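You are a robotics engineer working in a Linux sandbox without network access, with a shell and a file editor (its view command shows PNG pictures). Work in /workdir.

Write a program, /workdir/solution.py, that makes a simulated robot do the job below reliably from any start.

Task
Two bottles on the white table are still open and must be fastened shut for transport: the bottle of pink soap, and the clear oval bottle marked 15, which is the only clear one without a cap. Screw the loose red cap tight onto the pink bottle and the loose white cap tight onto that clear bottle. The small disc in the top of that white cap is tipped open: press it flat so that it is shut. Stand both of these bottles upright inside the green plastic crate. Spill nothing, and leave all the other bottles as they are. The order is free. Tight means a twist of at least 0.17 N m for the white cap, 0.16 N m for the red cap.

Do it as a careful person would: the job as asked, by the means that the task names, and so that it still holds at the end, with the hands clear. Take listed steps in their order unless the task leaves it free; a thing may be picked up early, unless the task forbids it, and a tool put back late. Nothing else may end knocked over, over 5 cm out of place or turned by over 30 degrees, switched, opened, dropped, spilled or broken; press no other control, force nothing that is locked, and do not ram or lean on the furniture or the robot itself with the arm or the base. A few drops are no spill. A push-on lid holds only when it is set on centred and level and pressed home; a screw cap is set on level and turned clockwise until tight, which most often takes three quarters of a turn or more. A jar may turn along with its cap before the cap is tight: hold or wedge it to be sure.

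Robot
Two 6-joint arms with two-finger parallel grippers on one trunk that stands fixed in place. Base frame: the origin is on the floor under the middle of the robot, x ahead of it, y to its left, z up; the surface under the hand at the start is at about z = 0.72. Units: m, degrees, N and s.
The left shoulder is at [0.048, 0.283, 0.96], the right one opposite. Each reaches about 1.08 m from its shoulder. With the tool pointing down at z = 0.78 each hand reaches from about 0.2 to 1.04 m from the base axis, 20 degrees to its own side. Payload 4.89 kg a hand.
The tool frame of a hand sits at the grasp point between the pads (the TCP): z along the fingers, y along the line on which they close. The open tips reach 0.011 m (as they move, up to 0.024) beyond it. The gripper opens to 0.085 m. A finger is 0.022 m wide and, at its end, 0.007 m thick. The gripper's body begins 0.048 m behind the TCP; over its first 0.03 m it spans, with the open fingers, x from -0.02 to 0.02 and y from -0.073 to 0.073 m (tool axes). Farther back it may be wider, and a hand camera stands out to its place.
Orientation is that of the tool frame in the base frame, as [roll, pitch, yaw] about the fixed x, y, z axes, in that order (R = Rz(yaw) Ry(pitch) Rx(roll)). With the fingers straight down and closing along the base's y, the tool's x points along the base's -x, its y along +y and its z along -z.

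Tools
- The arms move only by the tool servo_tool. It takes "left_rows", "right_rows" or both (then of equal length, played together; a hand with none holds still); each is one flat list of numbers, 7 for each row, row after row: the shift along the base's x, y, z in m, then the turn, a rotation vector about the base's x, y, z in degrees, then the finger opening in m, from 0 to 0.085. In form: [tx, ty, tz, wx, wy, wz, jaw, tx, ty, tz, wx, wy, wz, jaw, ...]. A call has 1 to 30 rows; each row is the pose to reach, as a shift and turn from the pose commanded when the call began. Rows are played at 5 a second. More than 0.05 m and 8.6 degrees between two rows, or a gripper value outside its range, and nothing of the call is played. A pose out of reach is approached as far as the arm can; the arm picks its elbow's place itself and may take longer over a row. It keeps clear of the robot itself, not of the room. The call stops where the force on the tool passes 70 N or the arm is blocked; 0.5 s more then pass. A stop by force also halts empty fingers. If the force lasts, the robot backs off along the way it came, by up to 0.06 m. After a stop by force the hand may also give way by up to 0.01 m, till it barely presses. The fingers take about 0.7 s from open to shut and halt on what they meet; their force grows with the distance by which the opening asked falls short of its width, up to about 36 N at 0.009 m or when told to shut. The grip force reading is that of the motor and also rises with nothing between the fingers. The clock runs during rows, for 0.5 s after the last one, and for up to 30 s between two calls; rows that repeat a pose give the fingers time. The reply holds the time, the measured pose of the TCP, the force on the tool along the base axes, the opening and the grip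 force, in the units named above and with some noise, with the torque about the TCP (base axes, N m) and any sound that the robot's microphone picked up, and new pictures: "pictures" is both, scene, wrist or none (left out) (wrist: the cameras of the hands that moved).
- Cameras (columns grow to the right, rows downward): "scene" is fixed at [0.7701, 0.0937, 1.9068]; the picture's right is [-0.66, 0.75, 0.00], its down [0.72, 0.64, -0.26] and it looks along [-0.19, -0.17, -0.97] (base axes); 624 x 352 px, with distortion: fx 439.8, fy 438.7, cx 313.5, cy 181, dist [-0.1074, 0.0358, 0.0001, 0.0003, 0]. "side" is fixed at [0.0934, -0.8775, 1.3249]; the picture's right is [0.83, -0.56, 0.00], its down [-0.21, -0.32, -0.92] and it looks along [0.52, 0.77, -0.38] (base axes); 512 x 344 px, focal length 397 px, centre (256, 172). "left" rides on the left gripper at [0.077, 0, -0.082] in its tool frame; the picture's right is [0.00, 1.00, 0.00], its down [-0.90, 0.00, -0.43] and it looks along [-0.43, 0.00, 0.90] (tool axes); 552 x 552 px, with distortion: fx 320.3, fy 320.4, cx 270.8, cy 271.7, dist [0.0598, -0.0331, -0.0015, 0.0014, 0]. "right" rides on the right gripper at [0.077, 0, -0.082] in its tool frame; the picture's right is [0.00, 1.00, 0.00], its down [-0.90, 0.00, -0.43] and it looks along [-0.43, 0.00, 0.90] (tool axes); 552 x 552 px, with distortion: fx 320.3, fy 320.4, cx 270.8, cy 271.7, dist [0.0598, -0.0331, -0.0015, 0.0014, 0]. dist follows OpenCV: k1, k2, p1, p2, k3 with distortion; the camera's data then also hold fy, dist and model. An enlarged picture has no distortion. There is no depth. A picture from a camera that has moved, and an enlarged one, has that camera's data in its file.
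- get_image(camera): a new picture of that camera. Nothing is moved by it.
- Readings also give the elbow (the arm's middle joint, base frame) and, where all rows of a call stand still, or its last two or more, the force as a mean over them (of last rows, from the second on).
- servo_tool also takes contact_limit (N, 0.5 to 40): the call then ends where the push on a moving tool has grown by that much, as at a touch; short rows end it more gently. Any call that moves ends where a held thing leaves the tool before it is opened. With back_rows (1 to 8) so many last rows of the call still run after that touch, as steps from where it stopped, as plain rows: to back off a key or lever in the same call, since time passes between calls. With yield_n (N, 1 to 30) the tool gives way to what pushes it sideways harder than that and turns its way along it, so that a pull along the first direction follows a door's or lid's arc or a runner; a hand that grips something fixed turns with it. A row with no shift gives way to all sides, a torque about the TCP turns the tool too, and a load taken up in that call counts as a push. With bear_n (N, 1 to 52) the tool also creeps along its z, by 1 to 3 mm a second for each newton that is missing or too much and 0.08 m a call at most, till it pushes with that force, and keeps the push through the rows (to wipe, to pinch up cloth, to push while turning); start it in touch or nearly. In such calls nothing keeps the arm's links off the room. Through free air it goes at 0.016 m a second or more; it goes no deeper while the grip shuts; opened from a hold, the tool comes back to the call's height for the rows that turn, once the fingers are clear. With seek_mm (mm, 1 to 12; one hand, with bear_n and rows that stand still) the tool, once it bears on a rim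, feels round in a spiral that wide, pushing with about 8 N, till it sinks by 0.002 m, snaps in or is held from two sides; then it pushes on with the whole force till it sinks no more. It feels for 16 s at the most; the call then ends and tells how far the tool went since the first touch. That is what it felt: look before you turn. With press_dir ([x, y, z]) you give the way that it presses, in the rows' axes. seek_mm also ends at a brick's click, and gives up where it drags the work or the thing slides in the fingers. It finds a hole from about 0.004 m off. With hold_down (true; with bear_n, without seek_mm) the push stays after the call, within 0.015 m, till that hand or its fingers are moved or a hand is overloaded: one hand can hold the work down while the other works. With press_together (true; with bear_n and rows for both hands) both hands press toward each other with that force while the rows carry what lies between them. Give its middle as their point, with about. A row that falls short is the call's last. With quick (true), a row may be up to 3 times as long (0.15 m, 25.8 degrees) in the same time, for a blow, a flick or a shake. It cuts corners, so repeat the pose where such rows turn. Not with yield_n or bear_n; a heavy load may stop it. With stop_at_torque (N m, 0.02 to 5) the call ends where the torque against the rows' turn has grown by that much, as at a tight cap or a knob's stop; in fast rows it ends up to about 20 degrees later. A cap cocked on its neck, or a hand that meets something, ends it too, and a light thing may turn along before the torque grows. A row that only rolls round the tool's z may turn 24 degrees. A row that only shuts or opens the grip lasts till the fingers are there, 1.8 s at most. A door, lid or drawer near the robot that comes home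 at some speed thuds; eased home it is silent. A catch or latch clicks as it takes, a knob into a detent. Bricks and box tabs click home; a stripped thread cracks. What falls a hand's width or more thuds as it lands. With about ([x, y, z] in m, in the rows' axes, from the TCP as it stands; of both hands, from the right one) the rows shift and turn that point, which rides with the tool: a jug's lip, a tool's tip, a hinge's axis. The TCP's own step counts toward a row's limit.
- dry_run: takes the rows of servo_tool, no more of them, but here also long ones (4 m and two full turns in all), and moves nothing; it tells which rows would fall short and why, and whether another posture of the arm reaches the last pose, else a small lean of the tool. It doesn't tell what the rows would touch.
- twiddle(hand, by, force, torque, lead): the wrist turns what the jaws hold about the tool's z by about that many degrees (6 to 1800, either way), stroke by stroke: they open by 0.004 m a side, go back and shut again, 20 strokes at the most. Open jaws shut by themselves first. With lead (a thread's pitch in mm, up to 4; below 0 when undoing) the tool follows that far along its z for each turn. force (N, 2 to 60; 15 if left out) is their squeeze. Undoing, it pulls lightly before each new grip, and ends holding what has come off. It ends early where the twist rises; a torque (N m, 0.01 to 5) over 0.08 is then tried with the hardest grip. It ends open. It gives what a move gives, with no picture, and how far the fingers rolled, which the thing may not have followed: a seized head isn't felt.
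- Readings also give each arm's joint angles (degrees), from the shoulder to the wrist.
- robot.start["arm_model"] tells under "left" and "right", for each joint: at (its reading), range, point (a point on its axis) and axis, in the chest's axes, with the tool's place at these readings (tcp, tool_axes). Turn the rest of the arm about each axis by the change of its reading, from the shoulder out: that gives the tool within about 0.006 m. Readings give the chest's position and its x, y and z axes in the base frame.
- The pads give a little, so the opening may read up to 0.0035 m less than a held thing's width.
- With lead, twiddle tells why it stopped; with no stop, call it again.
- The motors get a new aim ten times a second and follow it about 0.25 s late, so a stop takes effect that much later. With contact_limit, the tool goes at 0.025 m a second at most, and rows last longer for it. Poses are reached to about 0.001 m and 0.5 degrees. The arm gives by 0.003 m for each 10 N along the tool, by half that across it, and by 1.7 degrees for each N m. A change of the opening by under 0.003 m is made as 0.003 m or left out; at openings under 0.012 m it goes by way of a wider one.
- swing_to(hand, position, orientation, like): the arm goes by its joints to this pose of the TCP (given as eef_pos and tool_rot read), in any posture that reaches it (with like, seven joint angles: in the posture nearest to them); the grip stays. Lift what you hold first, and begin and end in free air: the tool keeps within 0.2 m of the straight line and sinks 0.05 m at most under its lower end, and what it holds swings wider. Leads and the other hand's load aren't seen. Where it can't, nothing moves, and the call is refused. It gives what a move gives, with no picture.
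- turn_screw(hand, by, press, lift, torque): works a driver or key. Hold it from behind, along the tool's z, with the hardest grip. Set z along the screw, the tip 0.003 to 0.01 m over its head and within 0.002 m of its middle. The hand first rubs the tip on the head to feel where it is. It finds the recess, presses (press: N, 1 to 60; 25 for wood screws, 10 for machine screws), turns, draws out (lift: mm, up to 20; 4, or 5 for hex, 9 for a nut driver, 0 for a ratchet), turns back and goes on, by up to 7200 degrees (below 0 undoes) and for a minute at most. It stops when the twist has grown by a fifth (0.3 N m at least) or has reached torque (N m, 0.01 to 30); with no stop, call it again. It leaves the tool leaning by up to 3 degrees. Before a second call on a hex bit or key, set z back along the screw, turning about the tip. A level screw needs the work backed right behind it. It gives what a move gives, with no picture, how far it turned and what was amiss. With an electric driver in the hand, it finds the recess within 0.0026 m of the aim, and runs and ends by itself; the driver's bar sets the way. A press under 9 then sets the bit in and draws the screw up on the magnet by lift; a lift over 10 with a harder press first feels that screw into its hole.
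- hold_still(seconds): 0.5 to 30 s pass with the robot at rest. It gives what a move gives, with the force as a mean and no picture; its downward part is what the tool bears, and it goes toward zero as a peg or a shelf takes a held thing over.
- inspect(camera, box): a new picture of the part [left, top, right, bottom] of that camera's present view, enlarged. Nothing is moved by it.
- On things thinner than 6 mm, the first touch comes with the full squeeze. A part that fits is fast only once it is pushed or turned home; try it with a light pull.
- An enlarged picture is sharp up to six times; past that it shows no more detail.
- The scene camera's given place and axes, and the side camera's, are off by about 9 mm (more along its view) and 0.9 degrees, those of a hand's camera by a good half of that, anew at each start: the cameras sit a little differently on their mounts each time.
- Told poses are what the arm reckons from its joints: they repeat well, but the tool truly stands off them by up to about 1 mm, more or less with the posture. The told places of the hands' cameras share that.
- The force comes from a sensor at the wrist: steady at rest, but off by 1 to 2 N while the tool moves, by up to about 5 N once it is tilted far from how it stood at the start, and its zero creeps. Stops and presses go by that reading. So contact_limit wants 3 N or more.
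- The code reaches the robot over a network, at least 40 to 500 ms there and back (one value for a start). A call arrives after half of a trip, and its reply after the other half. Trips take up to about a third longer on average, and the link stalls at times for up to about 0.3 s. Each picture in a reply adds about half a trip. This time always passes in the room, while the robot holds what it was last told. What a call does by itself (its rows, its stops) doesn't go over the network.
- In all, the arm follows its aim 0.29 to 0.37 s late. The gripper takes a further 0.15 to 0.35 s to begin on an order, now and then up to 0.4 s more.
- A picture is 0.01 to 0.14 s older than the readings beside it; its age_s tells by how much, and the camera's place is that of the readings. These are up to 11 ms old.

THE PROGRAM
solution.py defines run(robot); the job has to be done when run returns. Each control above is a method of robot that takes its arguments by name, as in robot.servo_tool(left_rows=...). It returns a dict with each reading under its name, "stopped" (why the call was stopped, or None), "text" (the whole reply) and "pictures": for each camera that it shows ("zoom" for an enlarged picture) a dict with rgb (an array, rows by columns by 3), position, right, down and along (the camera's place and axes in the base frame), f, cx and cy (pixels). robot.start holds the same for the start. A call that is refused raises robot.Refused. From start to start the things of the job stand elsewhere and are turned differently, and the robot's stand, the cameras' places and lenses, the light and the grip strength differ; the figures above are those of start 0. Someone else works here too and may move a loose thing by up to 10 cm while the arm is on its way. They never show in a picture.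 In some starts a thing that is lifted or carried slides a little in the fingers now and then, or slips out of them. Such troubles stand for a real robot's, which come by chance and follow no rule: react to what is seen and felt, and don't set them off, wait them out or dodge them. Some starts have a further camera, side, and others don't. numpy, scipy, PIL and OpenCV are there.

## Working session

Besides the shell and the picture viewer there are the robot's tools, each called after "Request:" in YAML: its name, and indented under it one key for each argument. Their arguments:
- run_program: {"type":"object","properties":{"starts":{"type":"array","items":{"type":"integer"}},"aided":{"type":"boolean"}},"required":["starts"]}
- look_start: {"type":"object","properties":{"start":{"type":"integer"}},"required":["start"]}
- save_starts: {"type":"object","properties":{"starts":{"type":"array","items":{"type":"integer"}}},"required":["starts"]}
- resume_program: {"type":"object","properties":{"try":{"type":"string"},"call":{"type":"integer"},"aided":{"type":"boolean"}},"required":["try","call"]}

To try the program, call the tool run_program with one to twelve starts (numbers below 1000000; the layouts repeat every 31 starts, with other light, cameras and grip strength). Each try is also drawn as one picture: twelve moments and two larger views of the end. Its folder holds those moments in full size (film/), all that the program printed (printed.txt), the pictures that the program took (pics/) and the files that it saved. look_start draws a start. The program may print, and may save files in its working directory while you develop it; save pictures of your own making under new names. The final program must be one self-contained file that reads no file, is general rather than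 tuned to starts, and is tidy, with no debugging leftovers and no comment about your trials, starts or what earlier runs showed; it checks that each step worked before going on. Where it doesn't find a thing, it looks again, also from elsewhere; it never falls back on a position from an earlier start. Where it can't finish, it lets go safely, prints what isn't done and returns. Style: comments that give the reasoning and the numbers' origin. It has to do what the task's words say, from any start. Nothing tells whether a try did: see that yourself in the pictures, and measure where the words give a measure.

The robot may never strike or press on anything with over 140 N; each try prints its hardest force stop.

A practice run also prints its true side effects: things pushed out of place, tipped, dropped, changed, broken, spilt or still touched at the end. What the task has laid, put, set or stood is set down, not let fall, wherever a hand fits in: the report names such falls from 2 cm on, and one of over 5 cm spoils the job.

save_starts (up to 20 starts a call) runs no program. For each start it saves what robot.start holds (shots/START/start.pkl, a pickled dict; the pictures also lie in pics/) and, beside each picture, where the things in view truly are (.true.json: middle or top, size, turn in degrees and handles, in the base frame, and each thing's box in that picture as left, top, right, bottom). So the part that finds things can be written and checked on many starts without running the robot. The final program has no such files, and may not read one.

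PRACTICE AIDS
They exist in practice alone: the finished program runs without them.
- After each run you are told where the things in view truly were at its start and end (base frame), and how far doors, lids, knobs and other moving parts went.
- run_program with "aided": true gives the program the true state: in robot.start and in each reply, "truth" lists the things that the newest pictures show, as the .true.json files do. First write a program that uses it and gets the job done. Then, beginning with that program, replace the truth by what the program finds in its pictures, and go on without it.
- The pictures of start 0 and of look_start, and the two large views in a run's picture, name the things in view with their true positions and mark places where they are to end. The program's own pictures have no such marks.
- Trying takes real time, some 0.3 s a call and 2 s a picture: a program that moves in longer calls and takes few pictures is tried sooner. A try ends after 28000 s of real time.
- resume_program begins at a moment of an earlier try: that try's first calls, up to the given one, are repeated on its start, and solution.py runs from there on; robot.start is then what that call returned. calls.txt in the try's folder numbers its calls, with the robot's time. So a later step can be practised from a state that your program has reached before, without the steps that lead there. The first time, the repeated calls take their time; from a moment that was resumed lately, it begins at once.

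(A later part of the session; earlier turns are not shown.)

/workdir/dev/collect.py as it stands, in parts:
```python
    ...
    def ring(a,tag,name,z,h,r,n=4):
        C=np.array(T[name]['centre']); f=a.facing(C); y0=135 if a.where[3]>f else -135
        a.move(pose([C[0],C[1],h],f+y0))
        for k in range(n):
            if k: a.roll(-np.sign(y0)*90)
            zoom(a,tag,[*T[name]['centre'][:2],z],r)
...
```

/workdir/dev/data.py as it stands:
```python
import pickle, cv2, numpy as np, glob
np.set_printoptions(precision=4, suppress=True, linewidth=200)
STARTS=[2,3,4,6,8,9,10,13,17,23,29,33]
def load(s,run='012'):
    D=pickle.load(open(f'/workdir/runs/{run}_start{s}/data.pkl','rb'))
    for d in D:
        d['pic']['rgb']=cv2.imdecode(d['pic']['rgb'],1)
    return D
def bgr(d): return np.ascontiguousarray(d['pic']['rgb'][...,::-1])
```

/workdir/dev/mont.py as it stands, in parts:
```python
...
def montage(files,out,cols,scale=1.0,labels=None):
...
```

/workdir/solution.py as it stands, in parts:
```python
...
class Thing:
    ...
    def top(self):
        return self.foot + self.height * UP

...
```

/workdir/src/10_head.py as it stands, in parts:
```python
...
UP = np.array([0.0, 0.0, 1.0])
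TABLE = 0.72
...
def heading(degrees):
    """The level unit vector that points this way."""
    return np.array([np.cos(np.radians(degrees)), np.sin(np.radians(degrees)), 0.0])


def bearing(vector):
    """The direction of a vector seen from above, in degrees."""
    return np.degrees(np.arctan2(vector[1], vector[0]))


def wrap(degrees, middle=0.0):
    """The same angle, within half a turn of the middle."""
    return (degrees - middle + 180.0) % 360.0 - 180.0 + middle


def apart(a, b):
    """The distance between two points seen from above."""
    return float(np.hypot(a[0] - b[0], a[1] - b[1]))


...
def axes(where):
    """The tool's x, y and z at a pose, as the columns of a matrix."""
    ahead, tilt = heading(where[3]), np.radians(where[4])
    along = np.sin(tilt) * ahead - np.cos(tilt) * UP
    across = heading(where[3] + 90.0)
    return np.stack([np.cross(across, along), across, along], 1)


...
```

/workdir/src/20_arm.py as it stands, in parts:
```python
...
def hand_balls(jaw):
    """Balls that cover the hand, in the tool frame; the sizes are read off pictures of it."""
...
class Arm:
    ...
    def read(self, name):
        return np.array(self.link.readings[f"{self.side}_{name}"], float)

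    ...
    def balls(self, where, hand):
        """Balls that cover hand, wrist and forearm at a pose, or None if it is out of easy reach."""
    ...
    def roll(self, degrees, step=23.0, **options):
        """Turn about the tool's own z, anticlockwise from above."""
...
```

View /workdir/dev/m1.png

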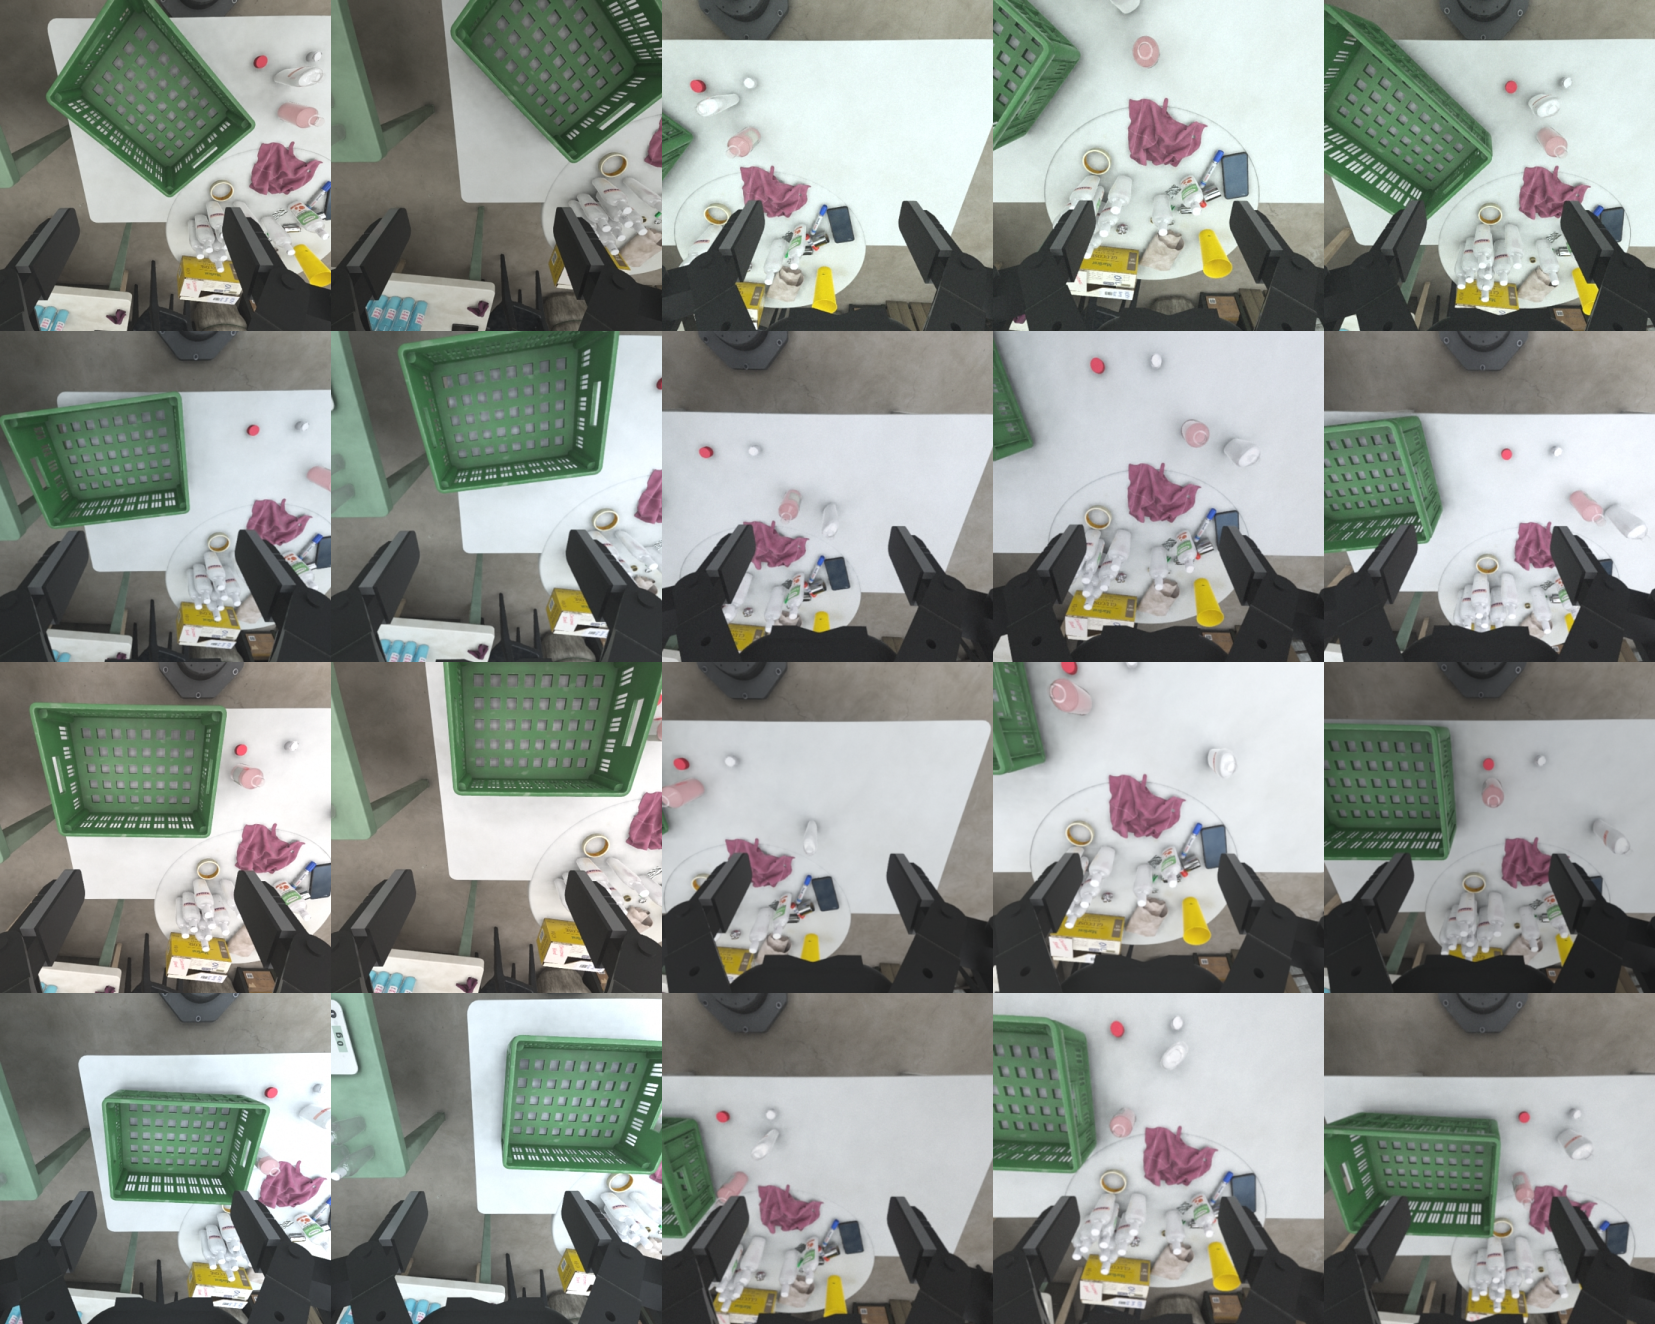

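```bash
cd /workdir && cp -r src src_old && cat > src/30_things.py <<'EOF'


def upright(yaw):
    return Rotation.from_euler("z", yaw, degrees=True).as_matrix()


class Shape:
    """Level ellipses stacked on a foot, as (height, half length, half width) in mm.

    Marks are circles (height, radius) that show from above though they are no outline.
    The tint bounds the colour against the table's: log red/green, log blue/green, green.
    """
    corners = np.linspace(0, 2 * np.pi, 49)

    def __init__(self, rings, marks, tint):
        self.given = rings, marks
        self.rings, self.marks, self.tint = np.array(rings) / 1000.0, np.reshape(marks, (-1, 2)) / 1000.0, tint
        self.height, (_, self.long, self.short) = self.rings[-1, 0], self.rings.max(0)
        closed = np.vstack([self.rings[0] * [1, 0, 0], self.rings, self.rings[-1] * [1, 0, 0]])
        self.mesh = self.circles(closed)
        round_way = np.diff(self.mesh[:-1] + self.mesh[1:], axis=1)
        self.normals = np.cross(round_way, np.diff(self.mesh, axis=0)[:, :-1])
        slopes = np.arctan2(*np.diff(closed[:, :2], axis=0).T)
        self.creases = np.abs(np.diff(slopes))[:, None] > np.radians(70)

    def circles(self, rings):
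        height, long, short = rings.T[:, :, None]
        return np.stack([long * np.cos(self.corners), short * np.sin(self.corners), height + 0 * self.corners], -1)

    def topped(self, cap, seat):
        """This bottle with that cap's rim at this height."""
        seat, (rings, marks), (cap_rings, cap_marks) = 1000 * seat, self.given, cap.given
        return Shape([ring for ring in rings if ring[0] < seat] + [(seat + height, *rest) for height, *rest in cap_rings],
                     [mark for mark in marks if mark[0] < seat - 20] + [(seat + height, r) for height, r in cap_marks], self.tint)

    def outline(self, eye, count):
        """So many points, evenly spread on the edges that this eye sees, and the edges' directions."""
        front = np.einsum("ijk,ijk->ij", self.normals, eye - self.mesh[:-1, :-1]) > 0
        level = (front[:-1] != front[1:]) | (self.creases & (front[:-1] | front[1:]))
        plumb = front != np.roll(front, 1, axis=1)
        marks = self.circles(self.marks[self.marks[:, 0] + 0.02 < eye[2]][:, [0, 1, 1]])
        starts = np.vstack([self.mesh[1:-1, :-1][level], self.mesh[:-1, :-1][plumb], *marks[:, :-1]])
        ends = np.vstack([self.mesh[1:-1, 1:][level], self.mesh[1:, :-1][plumb], *marks[:, 1:]])
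        lengths = np.linalg.norm(ends - starts, axis=1)
        gone = np.cumsum(lengths)
        wanted = (np.arange(count) + 0.5) * gone[-1] / count
        piece = np.searchsorted(gone, wanted)
        ways = (ends - starts)[piece] / lengths[piece, None]
        return ends[piece] - ways * (gone[piece] - wanted)[:, None], ways

    def core(self):
        """A few points inside the thing, at which its colour is read."""
        return np.array([[*(0.5 * self.short * heading(120 * k))[:2], self.height * (0.15 + 0.07 * k)] for k in range(9)])

    def rests(self, lying):
        """The ways to rest on a level top, as (axes, offset of the foot from under the middle)."""
        if not lying:
            return [(upright(yaw), np.zeros(3)) for yaw in (range(0, 180, 30) if self.long > self.short else [0])]
        on_side = Rotation.from_euler("x", 90, degrees=True).as_matrix()
        frames = [upright(yaw) @ on_side for yaw in range(0, 360, 15)]
        rests = [(frame, self.short * UP - self.height / 2 * frame[:, 2]) for frame in frames]
        if self.height < 2 * self.short:  # as squat as a cap, it may also land on its head
            rests.append((on_side @ on_side, self.height * UP))
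        return rests

    def gap(self, balls):
        """The least room between the shape and these balls, given in its own axes."""
        long, short = np.maximum(self.rings[:-1], self.rings[1:]).T[1:, :, None]
        level = np.hypot(np.maximum(np.abs(balls[:, 0]) - (long - short), 0), balls[:, 1]) - short
        plumb = np.maximum(self.rings[:-1, :1] - balls[:, 2], balls[:, 2] - self.rings[1:, :1])
        return np.min(np.hypot(np.maximum(level, 0), np.maximum(plumb, 0)) - balls[:, 3])


WHITE = (-0.06, -0.06, 0.65), (0.06, 0.06, 9.0)
PINK = (0.09, -0.06, 0.45), (0.45, 0.11, 9.0)
RED = (0.65, -0.1, 0.05), (2.5, 0.6, 9.0)
GREEN = (-1.0, -1.0, 0.1), (-0.17, -0.17, 0.8)

# The measures are those that fit the outlines in close pictures best.
RED_CAP = Shape([(0, 15, 15), (18.7, 15, 15)], [], RED)
WHITE_CAP = Shape([(0, 12.8, 12.8), (25, 12.8, 12.8)], [(25, 11.7)], WHITE)
PINK_BOTTLE = Shape([(0, 28, 28), (4, 28.4, 28.4), (96.2, 28.4, 28.4), (106.2, 24, 24), (119.4, 12.5, 12.5), (126, 10.6, 10.6), (145, 11.3, 11.3)],
                    [(97.4, 28), (125.8, 15), (125, 11.4)], PINK)
OVAL_BOTTLE = Shape([(0, 23.4, 13.5), (45, 27.4, 15), (85, 31.5, 17.6), (103.9, 32.5, 18), (117, 30.4, 17), (126, 25.5, 14.5), (132, 11.5, 11.5),
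                     (135, 10.4, 10.4), (154, 10.4, 10.4)], [(134.7, 10.4), (147, 10.8)], WHITE)
EOF
cat > src/40_vision.py <<'EOF'


def grid(reach, step):
    """Level shifts on a square grid about zero."""
    line = step * np.arange(-round(reach / step), round(reach / step) + 1)
    return np.stack(np.meshgrid(line, line, [0.0]), -1).reshape(-1, 3)


class View:
    """One undistorted picture: where its camera stood, its colours and its edges."""

    def __init__(self, picture, error, hand):
        self.told = picture["position"], np.array([picture["right"], picture["down"], picture["along"]])
        self.f, self.centre = picture["f"], np.array([picture["cx"], picture["cy"]])
        self.correct(error)
        rgb = cv2.GaussianBlur(picture["rgb"].astype(np.float32), (0, 0), 1.2) + 1.0
        self.clear = np.ones(rgb.shape[:2], np.float32)
        self.hide(hand)
        # Against the table's white, which is the brightest large area, colours don't depend on the light.
        least = rgb.min(2)
        relative = rgb / np.median(rgb[least >= np.percentile(least, 80)], 0)
        self.colours = np.dstack([np.log(relative[..., ::2] / relative[..., 1:2]), relative[..., 1]])
        # An edge is kept as its doubled angle, so dark on light and light on dark count alike. It is
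        # scaled by its neighbours and the grain, so the faint edges of clear plastic count in full.
        right, down = cv2.Sobel(rgb, -1, 1, 0), cv2.Sobel(rgb, -1, 0, 1)
        xx, yy, xy = (right * right).sum(2), (down * down).sum(2), (right * down).sum(2)
        scale = cv2.GaussianBlur(xx + yy, (0, 0), 4.0) + 0.5 * (xx + yy) + 4.0 * np.median(xx + yy) + 1.0
        self.edges, self.blurred = np.dstack([yy - xx, -2 * xy]) / scale[..., None], {}

    def correct(self, error):
        """Shift and turn the camera from its told place by this error, given in its own axes."""
        self.eye = self.told[0] + error[:3] @ self.told[1]
        self.axes = Rotation.from_rotvec(error[3:]).as_matrix() @ self.told[1]

    def hide(self, balls):
        """Leave out of account what lies behind these balls."""
        inside = (balls[:, :3] - self.eye) @ self.axes.T
        for (x, y, z), radius in zip(inside, balls[:, 3]):
            if z > 1.5 * radius:
                spot = self.centre + self.f * np.array([x, y]) / z
                cv2.circle(self.clear, (int(spot[0]), int(spot[1])), int(self.f * radius * np.linalg.norm([x, y, z]) / z ** 2), 0, -1)

    def pixels(self, points, shifts):
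        """The columns and rows at which these points lie after each of these shifts."""
        inside, moved = np.float32((points - self.eye) @ self.axes.T).T, np.float32(shifts @ self.axes.T).T
        scale = np.float32(self.f) / np.maximum(moved[2, :, None] + inside[2], np.float32(1e-3))
        return [(moved[k, :, None] + inside[k]) * scale + np.float32(self.centre[k]) for k in (0, 1)]

    def sample(self, image, points, shifts):
        return cv2.remap(image, *self.pixels(points, shifts), cv2.INTER_LINEAR)

    def tinted(self, tint, points, shifts):
        """For each shift, the share of the points that have this tint, and the share in sight."""
        if tint not in self.blurred:
            self.blurred[tint] = np.dstack([cv2.inRange(self.colours, *tint) / np.float32(255) * self.clear, self.clear])
        return np.stack([layer.mean(1) for layer in cv2.split(self.sample(self.blurred[tint], points, shifts))])

    def match(self, shape, foot, frame, shifts, step, count):
        """For each shift, the share of the outline that lies on an edge, and the share in sight."""
        points, ways = shape.outline((self.eye - foot) @ frame, count)
        points = foot + points @ frame.T
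        here, there = (np.dot([1, 1j], np.squeeze(self.pixels(spots, np.zeros((1, 3))))) for spots in (points, points + 0.002 * ways @ frame.T))
        lengths = np.abs(there - here) + 1e-6
        doubled = (there - here) ** 2 / lengths
        # The edges are blurred by about a step, so that none falls between two shifts.
        blur = max(0.6, 1.3 ** round(np.log(0.6 * step * self.f / np.linalg.norm(points.mean(0) - self.eye)) / np.log(1.3)))
        if blur not in self.blurred:
            edges = cv2.GaussianBlur(self.edges * self.clear[..., None], (0, 0), blur) * np.float32(np.hypot(1, blur / 1.4))
            self.blurred[blur] = np.dstack([edges, self.clear])
        weights = np.stack([np.stack([doubled.real, doubled.imag, 0 * lengths], 1).ravel(), np.outer(lengths, [0, 0, 1]).ravel()], 1)
        return (self.sample(self.blurred[blur], points, shifts).reshape(len(shifts), -1) @ np.float32(weights / lengths.sum())).T


def share(counts, least):
    """What was found, of what was in sight; so much at least is taken to have been in sight."""
    return counts[0] / np.maximum(counts[1], least)


def search(views, shape, lying, places):
    """The likeliest poses of a shape round these places, best first, as (score, foot, axes)."""
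    shifts, found = grid(0.04, 0.004), []
    for place in places:
        near = [view for view in views if view.tinted(shape.tint, place + grid(0.06, 0.015), 0.02 * UP[None])[0] > 0]
        for frame, offset in shape.rests(lying) if near else []:
            foot = place + offset
            edges = sum(view.match(shape, foot, frame, shifts, 0.004, 60) for view in near)
            tint = sum(view.tinted(shape.tint, foot + shape.core() @ frame.T, shifts) for view in near)
            scores = share(edges, 1.5) * np.minimum(1.5 * share(tint, 1.0), 1.0)
            found.append((scores.max(), foot + shifts[scores.argmax()], frame))
    best = []
    for pose_found in sorted(found, key=lambda entry: -entry[0]):
        if len(best) < 4 and all(np.linalg.norm(pose_found[1] - other[1]) > 0.02 for other in best):
            best.append(pose_found)
    return best
EOF
cat > dev/h.py <<'EOF'
import sys,time; sys.path.insert(0,'/workdir/dev')
from data import *; from mont import montage
import os
for f in ('10_head','20_arm','30_things','40_vision'): exec(compile(open(f'/workdir/src/{f}.py').read(),f,'exec'))
def mkview(d,err=np.zeros(6),jaw=None):
    p=dict(d['pic'])
    if p.get('dist') is not None:
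        K=np.array([[p['f'],0,p['cx']],[0,p['fy'],p['cy']],[0,0,1]]); p['rgb']=cv2.undistort(p['rgb'],K,np.array(p['dist']))
    H=hand_balls(d.get('width',d['jaw']) if jaw is None else jaw); v=View(p,err,np.c_[d['pos']+H[:,:3]@d['rot'].T,H[:,3]]); v.rgb=p['rgb']; return v
def draw(v,shape,foot,frame=np.eye(3),im=None,col=(0,255,0),n=90):
    if im is None: im=np.ascontiguousarray(v.rgb[...,::-1]).copy(); im[v.clear==0]=(im[v.clear==0]*0.7+[60,0,0]).astype(np.uint8)
    X,_=shape.outline((v.eye-foot)@frame,n)
    for p in np.squeeze(v.pixels(foot+X@frame.T,np.zeros((1,3)))).T: cv2.circle(im,(int(p[0]*16),int(p[1]*16)),16,col,-1,cv2.LINE_AA,4)
    return im
def tfoot(t): return np.array([*t['centre'][:2],t.get('foot_top_z',[0.72])[0]])
SH={'red cap':RED_CAP,'white cap':WHITE_CAP,'pink soap bottle':PINK_BOTTLE,'oil bottle':OVAL_BOTTLE}
EOF
cat > dev/t5.py <<'EOF'
from h import *
places=[np.array([x,y,TABLE]) for x in np.arange(0.3,0.83,0.084) for y in np.arange(-0.3,0.6,0.084)]
ims=[]
for s in STARTS:
    D=load(s); T=D[-1]['truth']; V=[mkview(d) for d in D if d['tag']=='over']; out=f'{s:2d}'
    for name,sh in SH.items():
        t=time.time(); B=search(V,sh,False,places); f=tfoot(T[name])
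        out+=f' | {name[:4]} {time.time()-t:.1f}s '+' '.join(f"{b[0]:.2f}{'*' if apart(b[1],f)<0.025 else ''}" for b in B)
        if s==29 and name=='oil bottle': ims+=[draw(v,sh,*B[0][1:]) for v in V]
    print(out)
montage(ims,'dev/m1.png',3,1)
EOF
cd dev && python3 t5.py
```

```text
 2 | red  0.0s 0.95* 0.00 -0.00* | whit 0.2s 0.65* 0.31 0.29 0.25 | pink 0.1s 0.69* 0.11 0.02 0.02 | oil  0.9s 0.40* 0.40 0.35 0.26
 3 | red  0.0s 0.85* | whit 0.2s 0.65* 0.23 0.20 0.20 | pink 0.1s 0.60* 0.04 0.02 0.02 | oil  0.8s 0.31* 0.24 0.24 0.23
 4 | red  0.0s 0.96* -0.00 0.00 | whit 0.1s 0.76* 0.30 0.27 0.23 | pink 0.1s 0.56* 0.15 0.09 0.07 | oil  0.7s 0.40* 0.25 0.22 0.21
 6 | red  0.0s 0.88* -0.00 | whit 0.2s 0.48* 0.25 0.23 0.22 | pink 0.1s 0.53* 0.06 0.04 0.03 | oil  0.8s 0.39 0.35* 0.24 0.21
 8 | red  0.0s 0.94* -0.00 | whit 0.2s 0.76* 0.45 0.34 0.32 | pink 0.1s 0.72* 0.14 0.05 0.05 | oil  0.9s 0.48* 0.37 0.28 0.27
 9 | red  0.0s 1.05* -0.00 -0.00 | whit 0.2s 0.68* 0.28 0.23 0.23 | pink 0.1s 0.50* 0.08 0.04 0.03 | oil  0.8s 0.40* 0.24 0.21 0.21
10 | red  0.0s 0.88* | whit 0.2s 0.57* 0.25 0.23 0.21 | pink 0.1s 0.59* 0.06 0.05 0.05 | oil  0.9s 0.40 0.34* 0.22 0.22
13 | red  0.0s 0.88* | whit 0.2s 0.52* 0.30 0.26 0.24 | pink 0.1s 0.63* 0.12 0.06 0.03 | oil  0.9s 0.42 0.39* 0.25 0.25
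17 | red  0.0s 0.91* | whit 0.2s 0.60* 0.26 0.25 0.25 | pink 0.1s 0.61* 0.06 0.03 0.03 | oil  0.7s 0.41* 0.33 0.27 0.25
23 | red  0.0s 0.85* | whit 0.2s 0.60* 0.29 0.23 0.22 | pink 0.1s 0.53* 0.12 0.06 0.05 | oil  0.9s 0.41* 0.37 0.20 0.19
29 | red  0.0s 0.79* -0.00 0.00 | whit 0.2s 0.53* 0.31 0.25 0.23 | pink 0.1s 0.68* 0.07 0.04 0.03 | oil  0.8s 0.39 0.34* 0.25 0.24
33 | red  0.0s 0.83* 0.00 | whit 0.2s 0.62* 0.28 0.25 0.22 | pink 0.1s 0.56* 0.21 0.03 0.02 | oil  0.8s 0.39 0.34* 0.28 0.27
```

```bash
cd /workdir && cat >> src/40_vision.py <<'EOF'


def refine(view, shape, foot, frame, reach):
    """The pose within this reach whose outline fits a close picture best, as (score, foot, axes)."""
    middle = shape.height / 2 * frame[:, 2]
    ray = foot + middle - view.eye
    ray /= np.linalg.norm(ray)
    across = np.cross(view.axes[1], ray)
    across /= np.linalg.norm(across)
    basis = np.array([across, np.cross(ray, across), ray])
    turns = shape.long > shape.short or abs(frame[2, 2]) < 0.5
    for span, step, deep, swing in ((reach, 0.0012, 0.01, 24.0), (0.0016, 0.0004, 0.005, 6.0), (0.00048, 0.00012, 0.0015, 1.6)):
        shifts = (grid(span, step) + np.linspace(-deep, deep, 5)[:, None, None] * UP).reshape(-1, 3) @ basis
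        found = []
        for turn in map(upright, np.linspace(-swing, swing, 7) if turns else [0.0]):
            start = foot + shape.height / 2 * (frame - turn @ frame)[:, 2]
            scores = share(view.match(shape, start, turn @ frame, shifts, step, 100 if step > 0.001 else 300), 0.4)
            found.append((scores.max(), start + shifts[scores.argmax()], turn @ frame))
        score, foot, frame = max(found, key=lambda entry: entry[0])
    tint = share(view.tinted(shape.tint, foot + shape.core() @ frame.T, np.zeros((1, 3))), 0.1)[0]
    return score, foot, frame, tint


class Sighting:
    """A Kalman filter for how a camera sits on its mount and for where the thing in view stands.

    The mount's error turns with the hand and the thing does not, so pictures at several yaws
    tell the two apart. The state is the camera's shift and turn, then the thing's top.
    """

    def __init__(self):
        self.state, self.doubt = np.zeros(9), np.diag([0.004] * 3 + [0.009] * 3 + [0.0] * 3) ** 2

    def begin(self, top):
        self.state[6:] = top
        self.doubt[6:], self.doubt[:, 6:] = 0.0, 0.0
        self.doubt[6:, 6:] = np.diag([0.03, 0.03, 0.0007]) ** 2

    def update(self, view, seen):
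        """Take in where the top was seen, and tell how far from the expected place that was."""
        inside = view.axes @ (seen - view.eye)
        distance = np.linalg.norm(inside)
        slope = np.hstack([-np.eye(3), -np.cross(np.eye(3), inside), view.axes])
        # A fit is good to about 0.2 mm across the view; its depth comes from the size, to 1 %.
        noise = 0.0002 ** 2 * np.eye(3) + 0.01 ** 2 * np.outer(inside, inside)
        miss, spread = view.axes @ (seen - self.state[6:]), slope @ self.doubt @ slope.T + noise
        gain = self.doubt @ slope.T @ np.linalg.inv(spread)
        self.state = self.state + gain @ miss
        self.doubt = self.doubt - gain @ slope @ self.doubt
        return np.sqrt(miss @ np.linalg.solve(spread, miss))
EOF
cat > dev/t6.py <<'EOF'
from h import *
ims=[]; rng=np.random.default_rng(0); E=[]
for s in STARTS:
    D=load(s); T=D[-1]['truth']; K=Sighting(); out=f'{s:2d}'; e=[]
    for tag,name in (('cal','red cap'),('pink','pink soap bottle'),('wcap','white cap'),('oil','oil bottle')):
        sh=SH[name]; f=tfoot(T[name]); fr=upright(T[name].get('yaw',0)+rng.uniform(-15,15)); K.begin(f+sh.height*UP+[*rng.uniform(-0.01,0.01,2),0]); sc=[]; ch=[]; ti=[]
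        for k,d in enumerate([d for d in D if d['tag']==tag][:4]):
            v=mkview(d,K.state[:6]); q,g,fr,t=refine(v,sh,K.state[6:]-sh.height*UP,fr,0.03 if tag=='cal' or k==0 else 0.008)
            if s in(6,29) and k<2: ims.append(draw(v,sh,g,fr))
            ch.append(K.update(v,g+sh.height*UP)); sc.append(q); ti.append(t)
            if k==0: first=K.state[6:8].copy()
        e.append((K.state[6:]-sh.height*UP-f)*1000)
        out+=f' | {tag} q{min(sc):.2f} t{min(ti):.1f} chi{max(ch):.1f} e{e[-1][:2].round(1)} d1 {np.linalg.norm(first-K.state[6:8])*1000:.1f}'
    print(out, f"yaw {wrap(2*(bearing(fr[:,0])-T['oil bottle']['yaw']))/2:.1f}")
montage(ims,'m1.png',4,0.75)
EOF
cd dev && time python3 t6.py
```

```text
 2 | cal q0.92 t1.0 chi1.3 e[-0.2  0.6] d1 5.8 | pink q0.70 t0.9 chi1.3 e[-0.3  0.4] d1 0.1 | wcap q0.62 t0.9 chi3.4 e[-0.2  0.4] d1 0.3 | oil q0.47 t1.0 chi1.4 e[-0.3  0.6] d1 0.5 yaw -7.1
 3 | cal q0.91 t1.0 chi1.3 e[ 1.2 -0.2] d1 0.9 | pink q0.73 t1.0 chi1.3 e[ 1.2 -0.2] d1 0.4 | wcap q0.66 t1.0 chi3.7 e[ 1.2 -0.4] d1 0.4 | oil q0.52 t1.0 chi2.3 e[ 1.1 -0.3] d1 0.4 yaw -0.2
 4 | cal q0.92 t1.0 chi1.7 e[1.2 0.9] d1 7.9 | pink q0.73 t1.0 chi1.1 e[1.3 1.1] d1 0.4 | wcap q0.67 t1.0 chi3.8 e[1.3 1. ] d1 0.5 | oil q0.62 t1.0 chi1.8 e[1.2 1. ] d1 0.5 yaw 5.6
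 6 | cal q0.94 t1.0 chi1.1 e[-0.1 -1. ] d1 4.9 | pink q0.74 t1.0 chi1.5 e[ 0.4 -0.9] d1 0.8 | wcap q0.65 t0.9 chi3.9 e[ 0.1 -1.6] d1 0.6 | oil q0.61 t1.0 chi2.2 e[ 1.  -0.9] d1 0.5 yaw -5.2
 8 | cal q0.88 t1.0 chi2.6 e[-1.1 -0.4] d1 12.6 | pink q0.73 t1.0 chi1.0 e[-1.  -0.5] d1 0.6 | wcap q0.67 t1.0 chi3.6 e[-1.1 -0.6] d1 0.3 | oil q0.52 t1.0 chi2.2 e[-1.  -0.5] d1 0.4 yaw -1.1
 9 | cal q0.91 t1.0 chi1.1 e[1.3 0.2] d1 3.0 | pink q0.67 t0.9 chi1.2 e[ 1.1 -0. ] d1 1.1 | wcap q0.65 t0.9 chi3.8 e[ 1.1 -0.2] d1 0.4 | oil q0.57 t1.0 chi2.4 e[ 1. -0.] d1 0.8 yaw -2.2
10 | cal q0.91 t1.0 chi1.3 e[-0.8 -1.9] d1 2.7 | pink q0.71 t1.0 chi1.1 e[-0.6 -1.4] d1 0.6 | wcap q0.63 t1.0 chi2.7 e[-0.4 -1.9] d1 0.3 | oil q0.48 t1.0 chi2.3 e[-0.6 -1.5] d1 0.3 yaw 2.6
13 | cal q0.89 t1.0 chi1.9 e[1.1 0.9] d1 7.2 | pink q0.69 t1.0 chi1.8 e[1.1 0.9] d1 0.9 | wcap q0.63 t1.0 chi3.5 e[1.  0.7] d1 0.4 | oil q0.44 t0.9 chi4.3 e[1.3 0.6] d1 1.0 yaw -0.6
17 | cal q0.91 t1.0 chi1.5 e[-1.4 -0.5] d1 6.9 | pink q0.69 t0.3 chi0.8 e[-1.1 -0.3] d1 0.6 | wcap q0.65 t0.9 chi3.1 e[-1.3 -0.6] d1 0.2 | oil q0.61 t1.0 chi1.4 e[-1.4 -0.3] d1 0.6 yaw 6.1
23 | cal q0.92 t1.0 chi1.1 e[-0.4 -2. ] d1 5.3 | pink q0.64 t0.9 chi0.9 e[-0.2 -1.6] d1 0.5 | wcap q0.61 t0.9 chi3.7 e[-0.2 -2. ] d1 0.9 | oil q0.55 t1.0 chi1.9 e[-0.2 -1.6] d1 0.4 yaw 5.4
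29 | cal q0.87 t1.0 chi2.0 e[1.6 0.3] d1 9.4 | pink q0.75 t1.0 chi1.5 e[1.3 0.4] d1 1.1 | wcap q0.66 t1.0 chi3.1 e[1.5 0.3] d1 0.4 | oil q0.54 t1.0 chi2.1 e[1.4 0.3] d1 0.7 yaw -5.8
33 | cal q0.92 t1.0 chi1.3 e[0.5 0.5] d1 5.2 | pink q0.70 t0.9 chi1.2 e[0.6 0.5] d1 0.4 | wcap q0.63 t0.9 chi3.5 e[0.7 0.3] d1 0.5 | oil q0.44 t1.0 chi1.4 e[0.6 0.7] d1 0.3 yaw -6.2
real	0m22.523s
user	0m32.037s
sys	0m0.634s
```

View /workdir/dev/m1.png

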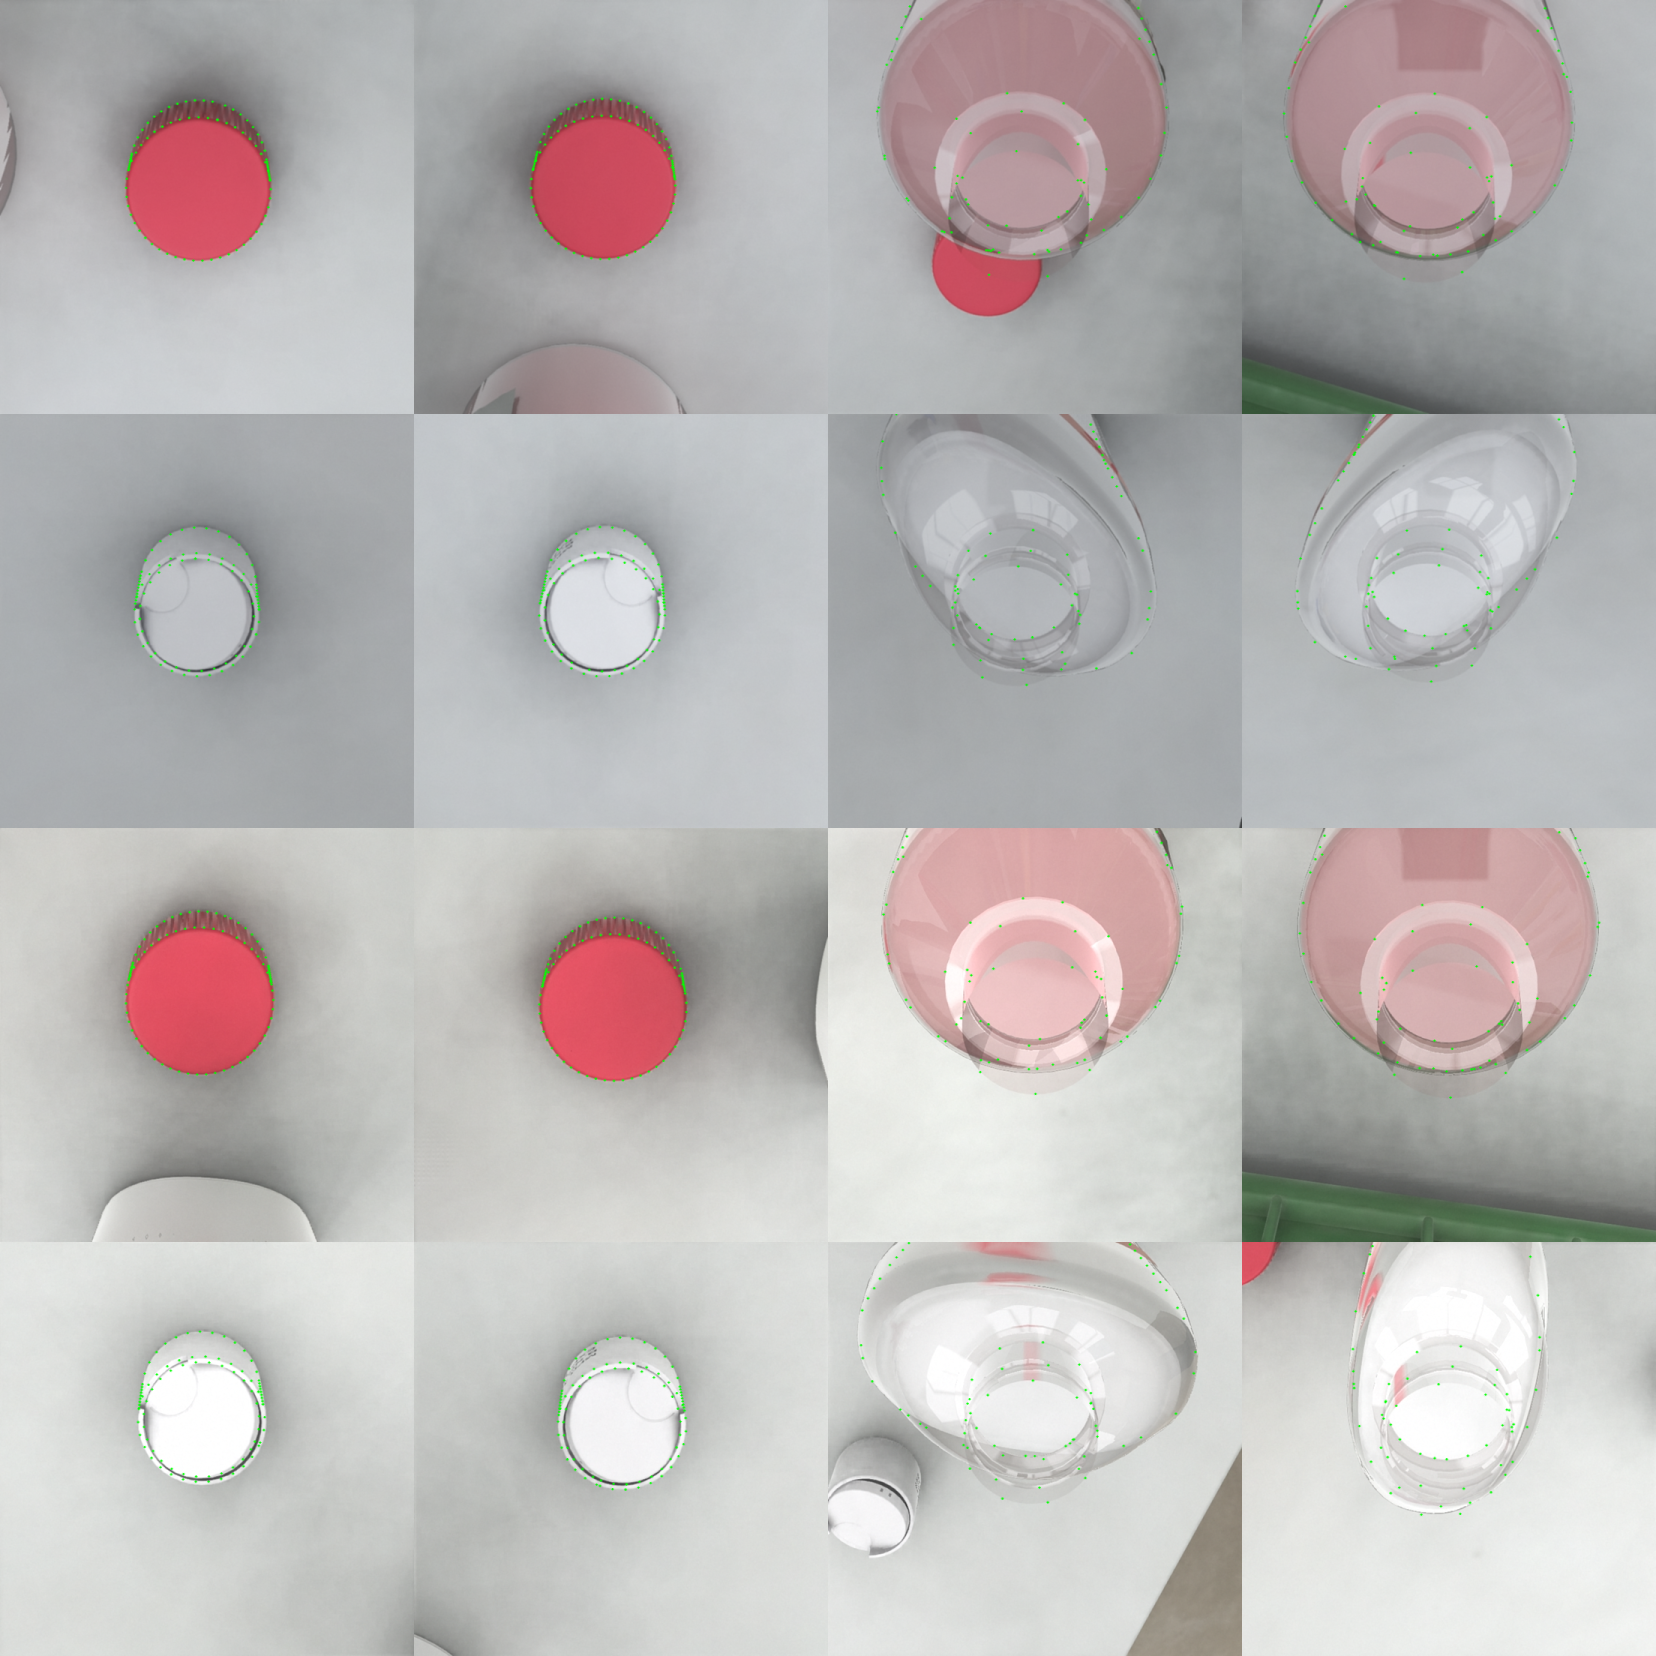

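```bash
cd /workdir && cat > dev/t7.py <<'EOF'
from h import *
which=sys.argv[1]
def white(p): return Shape([(0,12.8+p[0],12.8+p[0]),(25+p[1],12.8+p[2],12.8+p[2])],[(25+p[3],11.7+p[4])],WHITE)
def red(p): return Shape([(0,15+p[0],15+p[0]),(18.7+p[1],15+p[2],15+p[2])],[],RED)
def oval(p): return Shape([(0,23.4+p[0],13.5+p[1]),(45,27.4+p[2],15+p[3]),(85,31.5+p[4],17.6+p[5]),(104+p[6],32.5+p[18],18+p[19]),(117,30.4+p[7],17+p[8]),(126,25.5+p[9],15.5+p[10]),(131+p[20],18+p[21],14+p[22]),(134+p[11],11.5,11.5),(137,10.4+p[12],10.4+p[12]),(154,10.4+p[13],10.4+p[13])],[(134.7+p[14],10.4+p[15]),(147+p[16],10.8+p[17])],WHITE)
fn,n,tag,name={'white':(white,5,'wcap','white cap'),'oval':(oval,23,'oil','oil bottle'),'red':(red,3,'cal','red cap')}[which]
V=[]
for s in STARTS[::2]+[9,33]:
    D=load(s); T=D[-1]['truth']; K=Sighting(); es=[]
    for tg,nm in (('cal','red cap'),('pink','pink soap bottle')):
        sh=SH[nm]; f=tfoot(T[nm]); K.begin(f+sh.height*UP)
        for d in [d for d in D if d['tag']==tg]:
            v=mkview(d,K.state[:6]); q,g,fr,t=refine(v,sh,K.state[6:]-sh.height*UP,np.eye(3),0.02)
            if q>0.5: K.update(v,g+sh.height*UP)
        es.append(K.state[6:]-sh.height*UP-f)
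    f=tfoot(T[name])+np.mean(es,0)*[1,1,0]
    V+=[[mkview(d,K.state[:6]),f,upright(T[name].get('yaw',0))] for d in [d for d in D if d['tag']==tag][:4]+[d for d in D if d['tag']==tag+'full']]
if which=='oval':
    for s in (101,103,105,106,109,110):
        for d in load(s,'016'):
            if d['tag'].startswith('glance oval') and d['side']=='left' and d['rot'][2,2]>-0.7:
                t=d['truth'][name]; v=mkview(d); fr=upright(t['yaw']); V.append([v,refine(v,OVAL_BOTTLE,tfoot(t),fr,0.015)[1],fr])
print(len(V)); p=np.zeros(n); G=grid(0.0003,0.0003)
def total(p,st): R=fn(p); return np.mean([share(v.match(R,f,F,G,st,400),0.4).max() for v,f,F in V])
for it,(step,st) in enumerate(((1.0,0.0008),(0.6,0.0006),(0.4,0.0004),(0.25,0.0003),(0.15,0.0002),(0.1,0.0002))):
    for x in V: x[0].blurred={}
    best=total(p,st)
    for rep in range(2):
      for k in range(n):
        for d in (step,-step):
            while True:
                q=p.copy(); q[k]+=d; t=total(q,st)
                if t>best+2e-4: p,best=q,t
                else: break
    print(it,round(best,3),p.round(1),flush=True)
print([np.round(g,1).tolist() for g in fn(p).given])
montage([draw(v,fn(p),f,F,n=200) for v,f,F in (V[0],V[1],V[7],V[10],V[-1],V[-2])],f'm_{which}.png',3,1.0)
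EOF
cd dev && (python3 t7.py white; python3 t7.py red) & cd /workdir/dev && time python3 t7.py oval; wait
```

```text
32
0 1.285 [ 0.  1. -1.  1.  0.]
1 1.146 [ 0.  1. -1.  1.  0.]
2 1.047 [ 0.  1. -1.  1.  0.]
3 0.974 [ 0.   1.5 -1.   1.5  0. ]
4 0.956 [ 0.   1.5 -1.   1.5  0.2]
5 0.956 [ 0.   1.5 -1.   1.5  0.2]
[[[0.0, 12.8, 12.8], [26.5, 11.8, 11.8]], [[26.5, 11.8]]]
46
0 0.826 [-2.  0.  3.  0.  1.  1.  3.  0. -1.  0.  0. -2.  0.  0.  0.  0.  0.  0.  0.  0. -1.  0.  3.]
1 0.748 [-2.   0.   2.4  0.   1.6  1.   3.   0.  -1.   0.   0.  -2.  -0.6  0.   0.   0.   0.6 -0.6  0.   0.  -1.   2.4  3. ]
2 0.667 [ 0.8  0.   1.6  0.   1.2  1.   3.   0.  -0.2  0.   0.  -2.  -0.6  0.   0.4  0.   0.6 -0.6 -0.4  0.  -1.   2.8  3. ]
32
0 1.283 [0. 1. 0.]
1 1.183 [0.  0.4 0. ]
2 1.074 [0.  0.4 0. ]
3 0.998 [ 0.2 -0.1  0. ]
3 0.629 [ 1.3  0.   1.6  0.   1.2  0.8  3.   0.  -0.2  0.   0.  -1.8 -0.6 -0.2  0.4  0.   0.8 -0.6 -0.2  0.  -1.   2.8  3. ]
4 0.953 [ 0.2 -0.1  0. ]
5 0.957 [0.2 0.  0. ]
[[[0.0, 15.2, 15.2], [18.7, 15.0, 15.0]], []]
4 0.595 [ 1.2  0.2  1.6  0.2  1.4  0.8  3.   0.  -0.   0.   0.  -1.8 -0.6 -0.1  0.6 -0.2  0.8 -0.6 -0.3  0.2 -1.   3.1  3. ]
5 0.596 [ 1.2  0.2  1.6  0.2  1.4  0.6  3.   0.  -0.   0.   0.  -1.8 -0.6 -0.1  0.6 -0.2  0.8 -0.6 -0.3  0.2 -1.   3.1  3. ]
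[[[0.0, 24.6, 13.6], [45.0, 29.0, 15.2], [85.0, 32.8, 18.2], [107.0, 32.2, 18.2], [117.0, 30.4, 17.0], [126.0, 25.5, 15.5], [130.0, 21.1, 17.0], [132.2, 11.5, 11.5], [137.0, 9.8, 9.8], [154.0, 10.3, 10.3]], [[135.2, 10.2], [147.8, 10.2]]]
real	0m38.692s
user	1m10.755s
sys	0m2.190s
```

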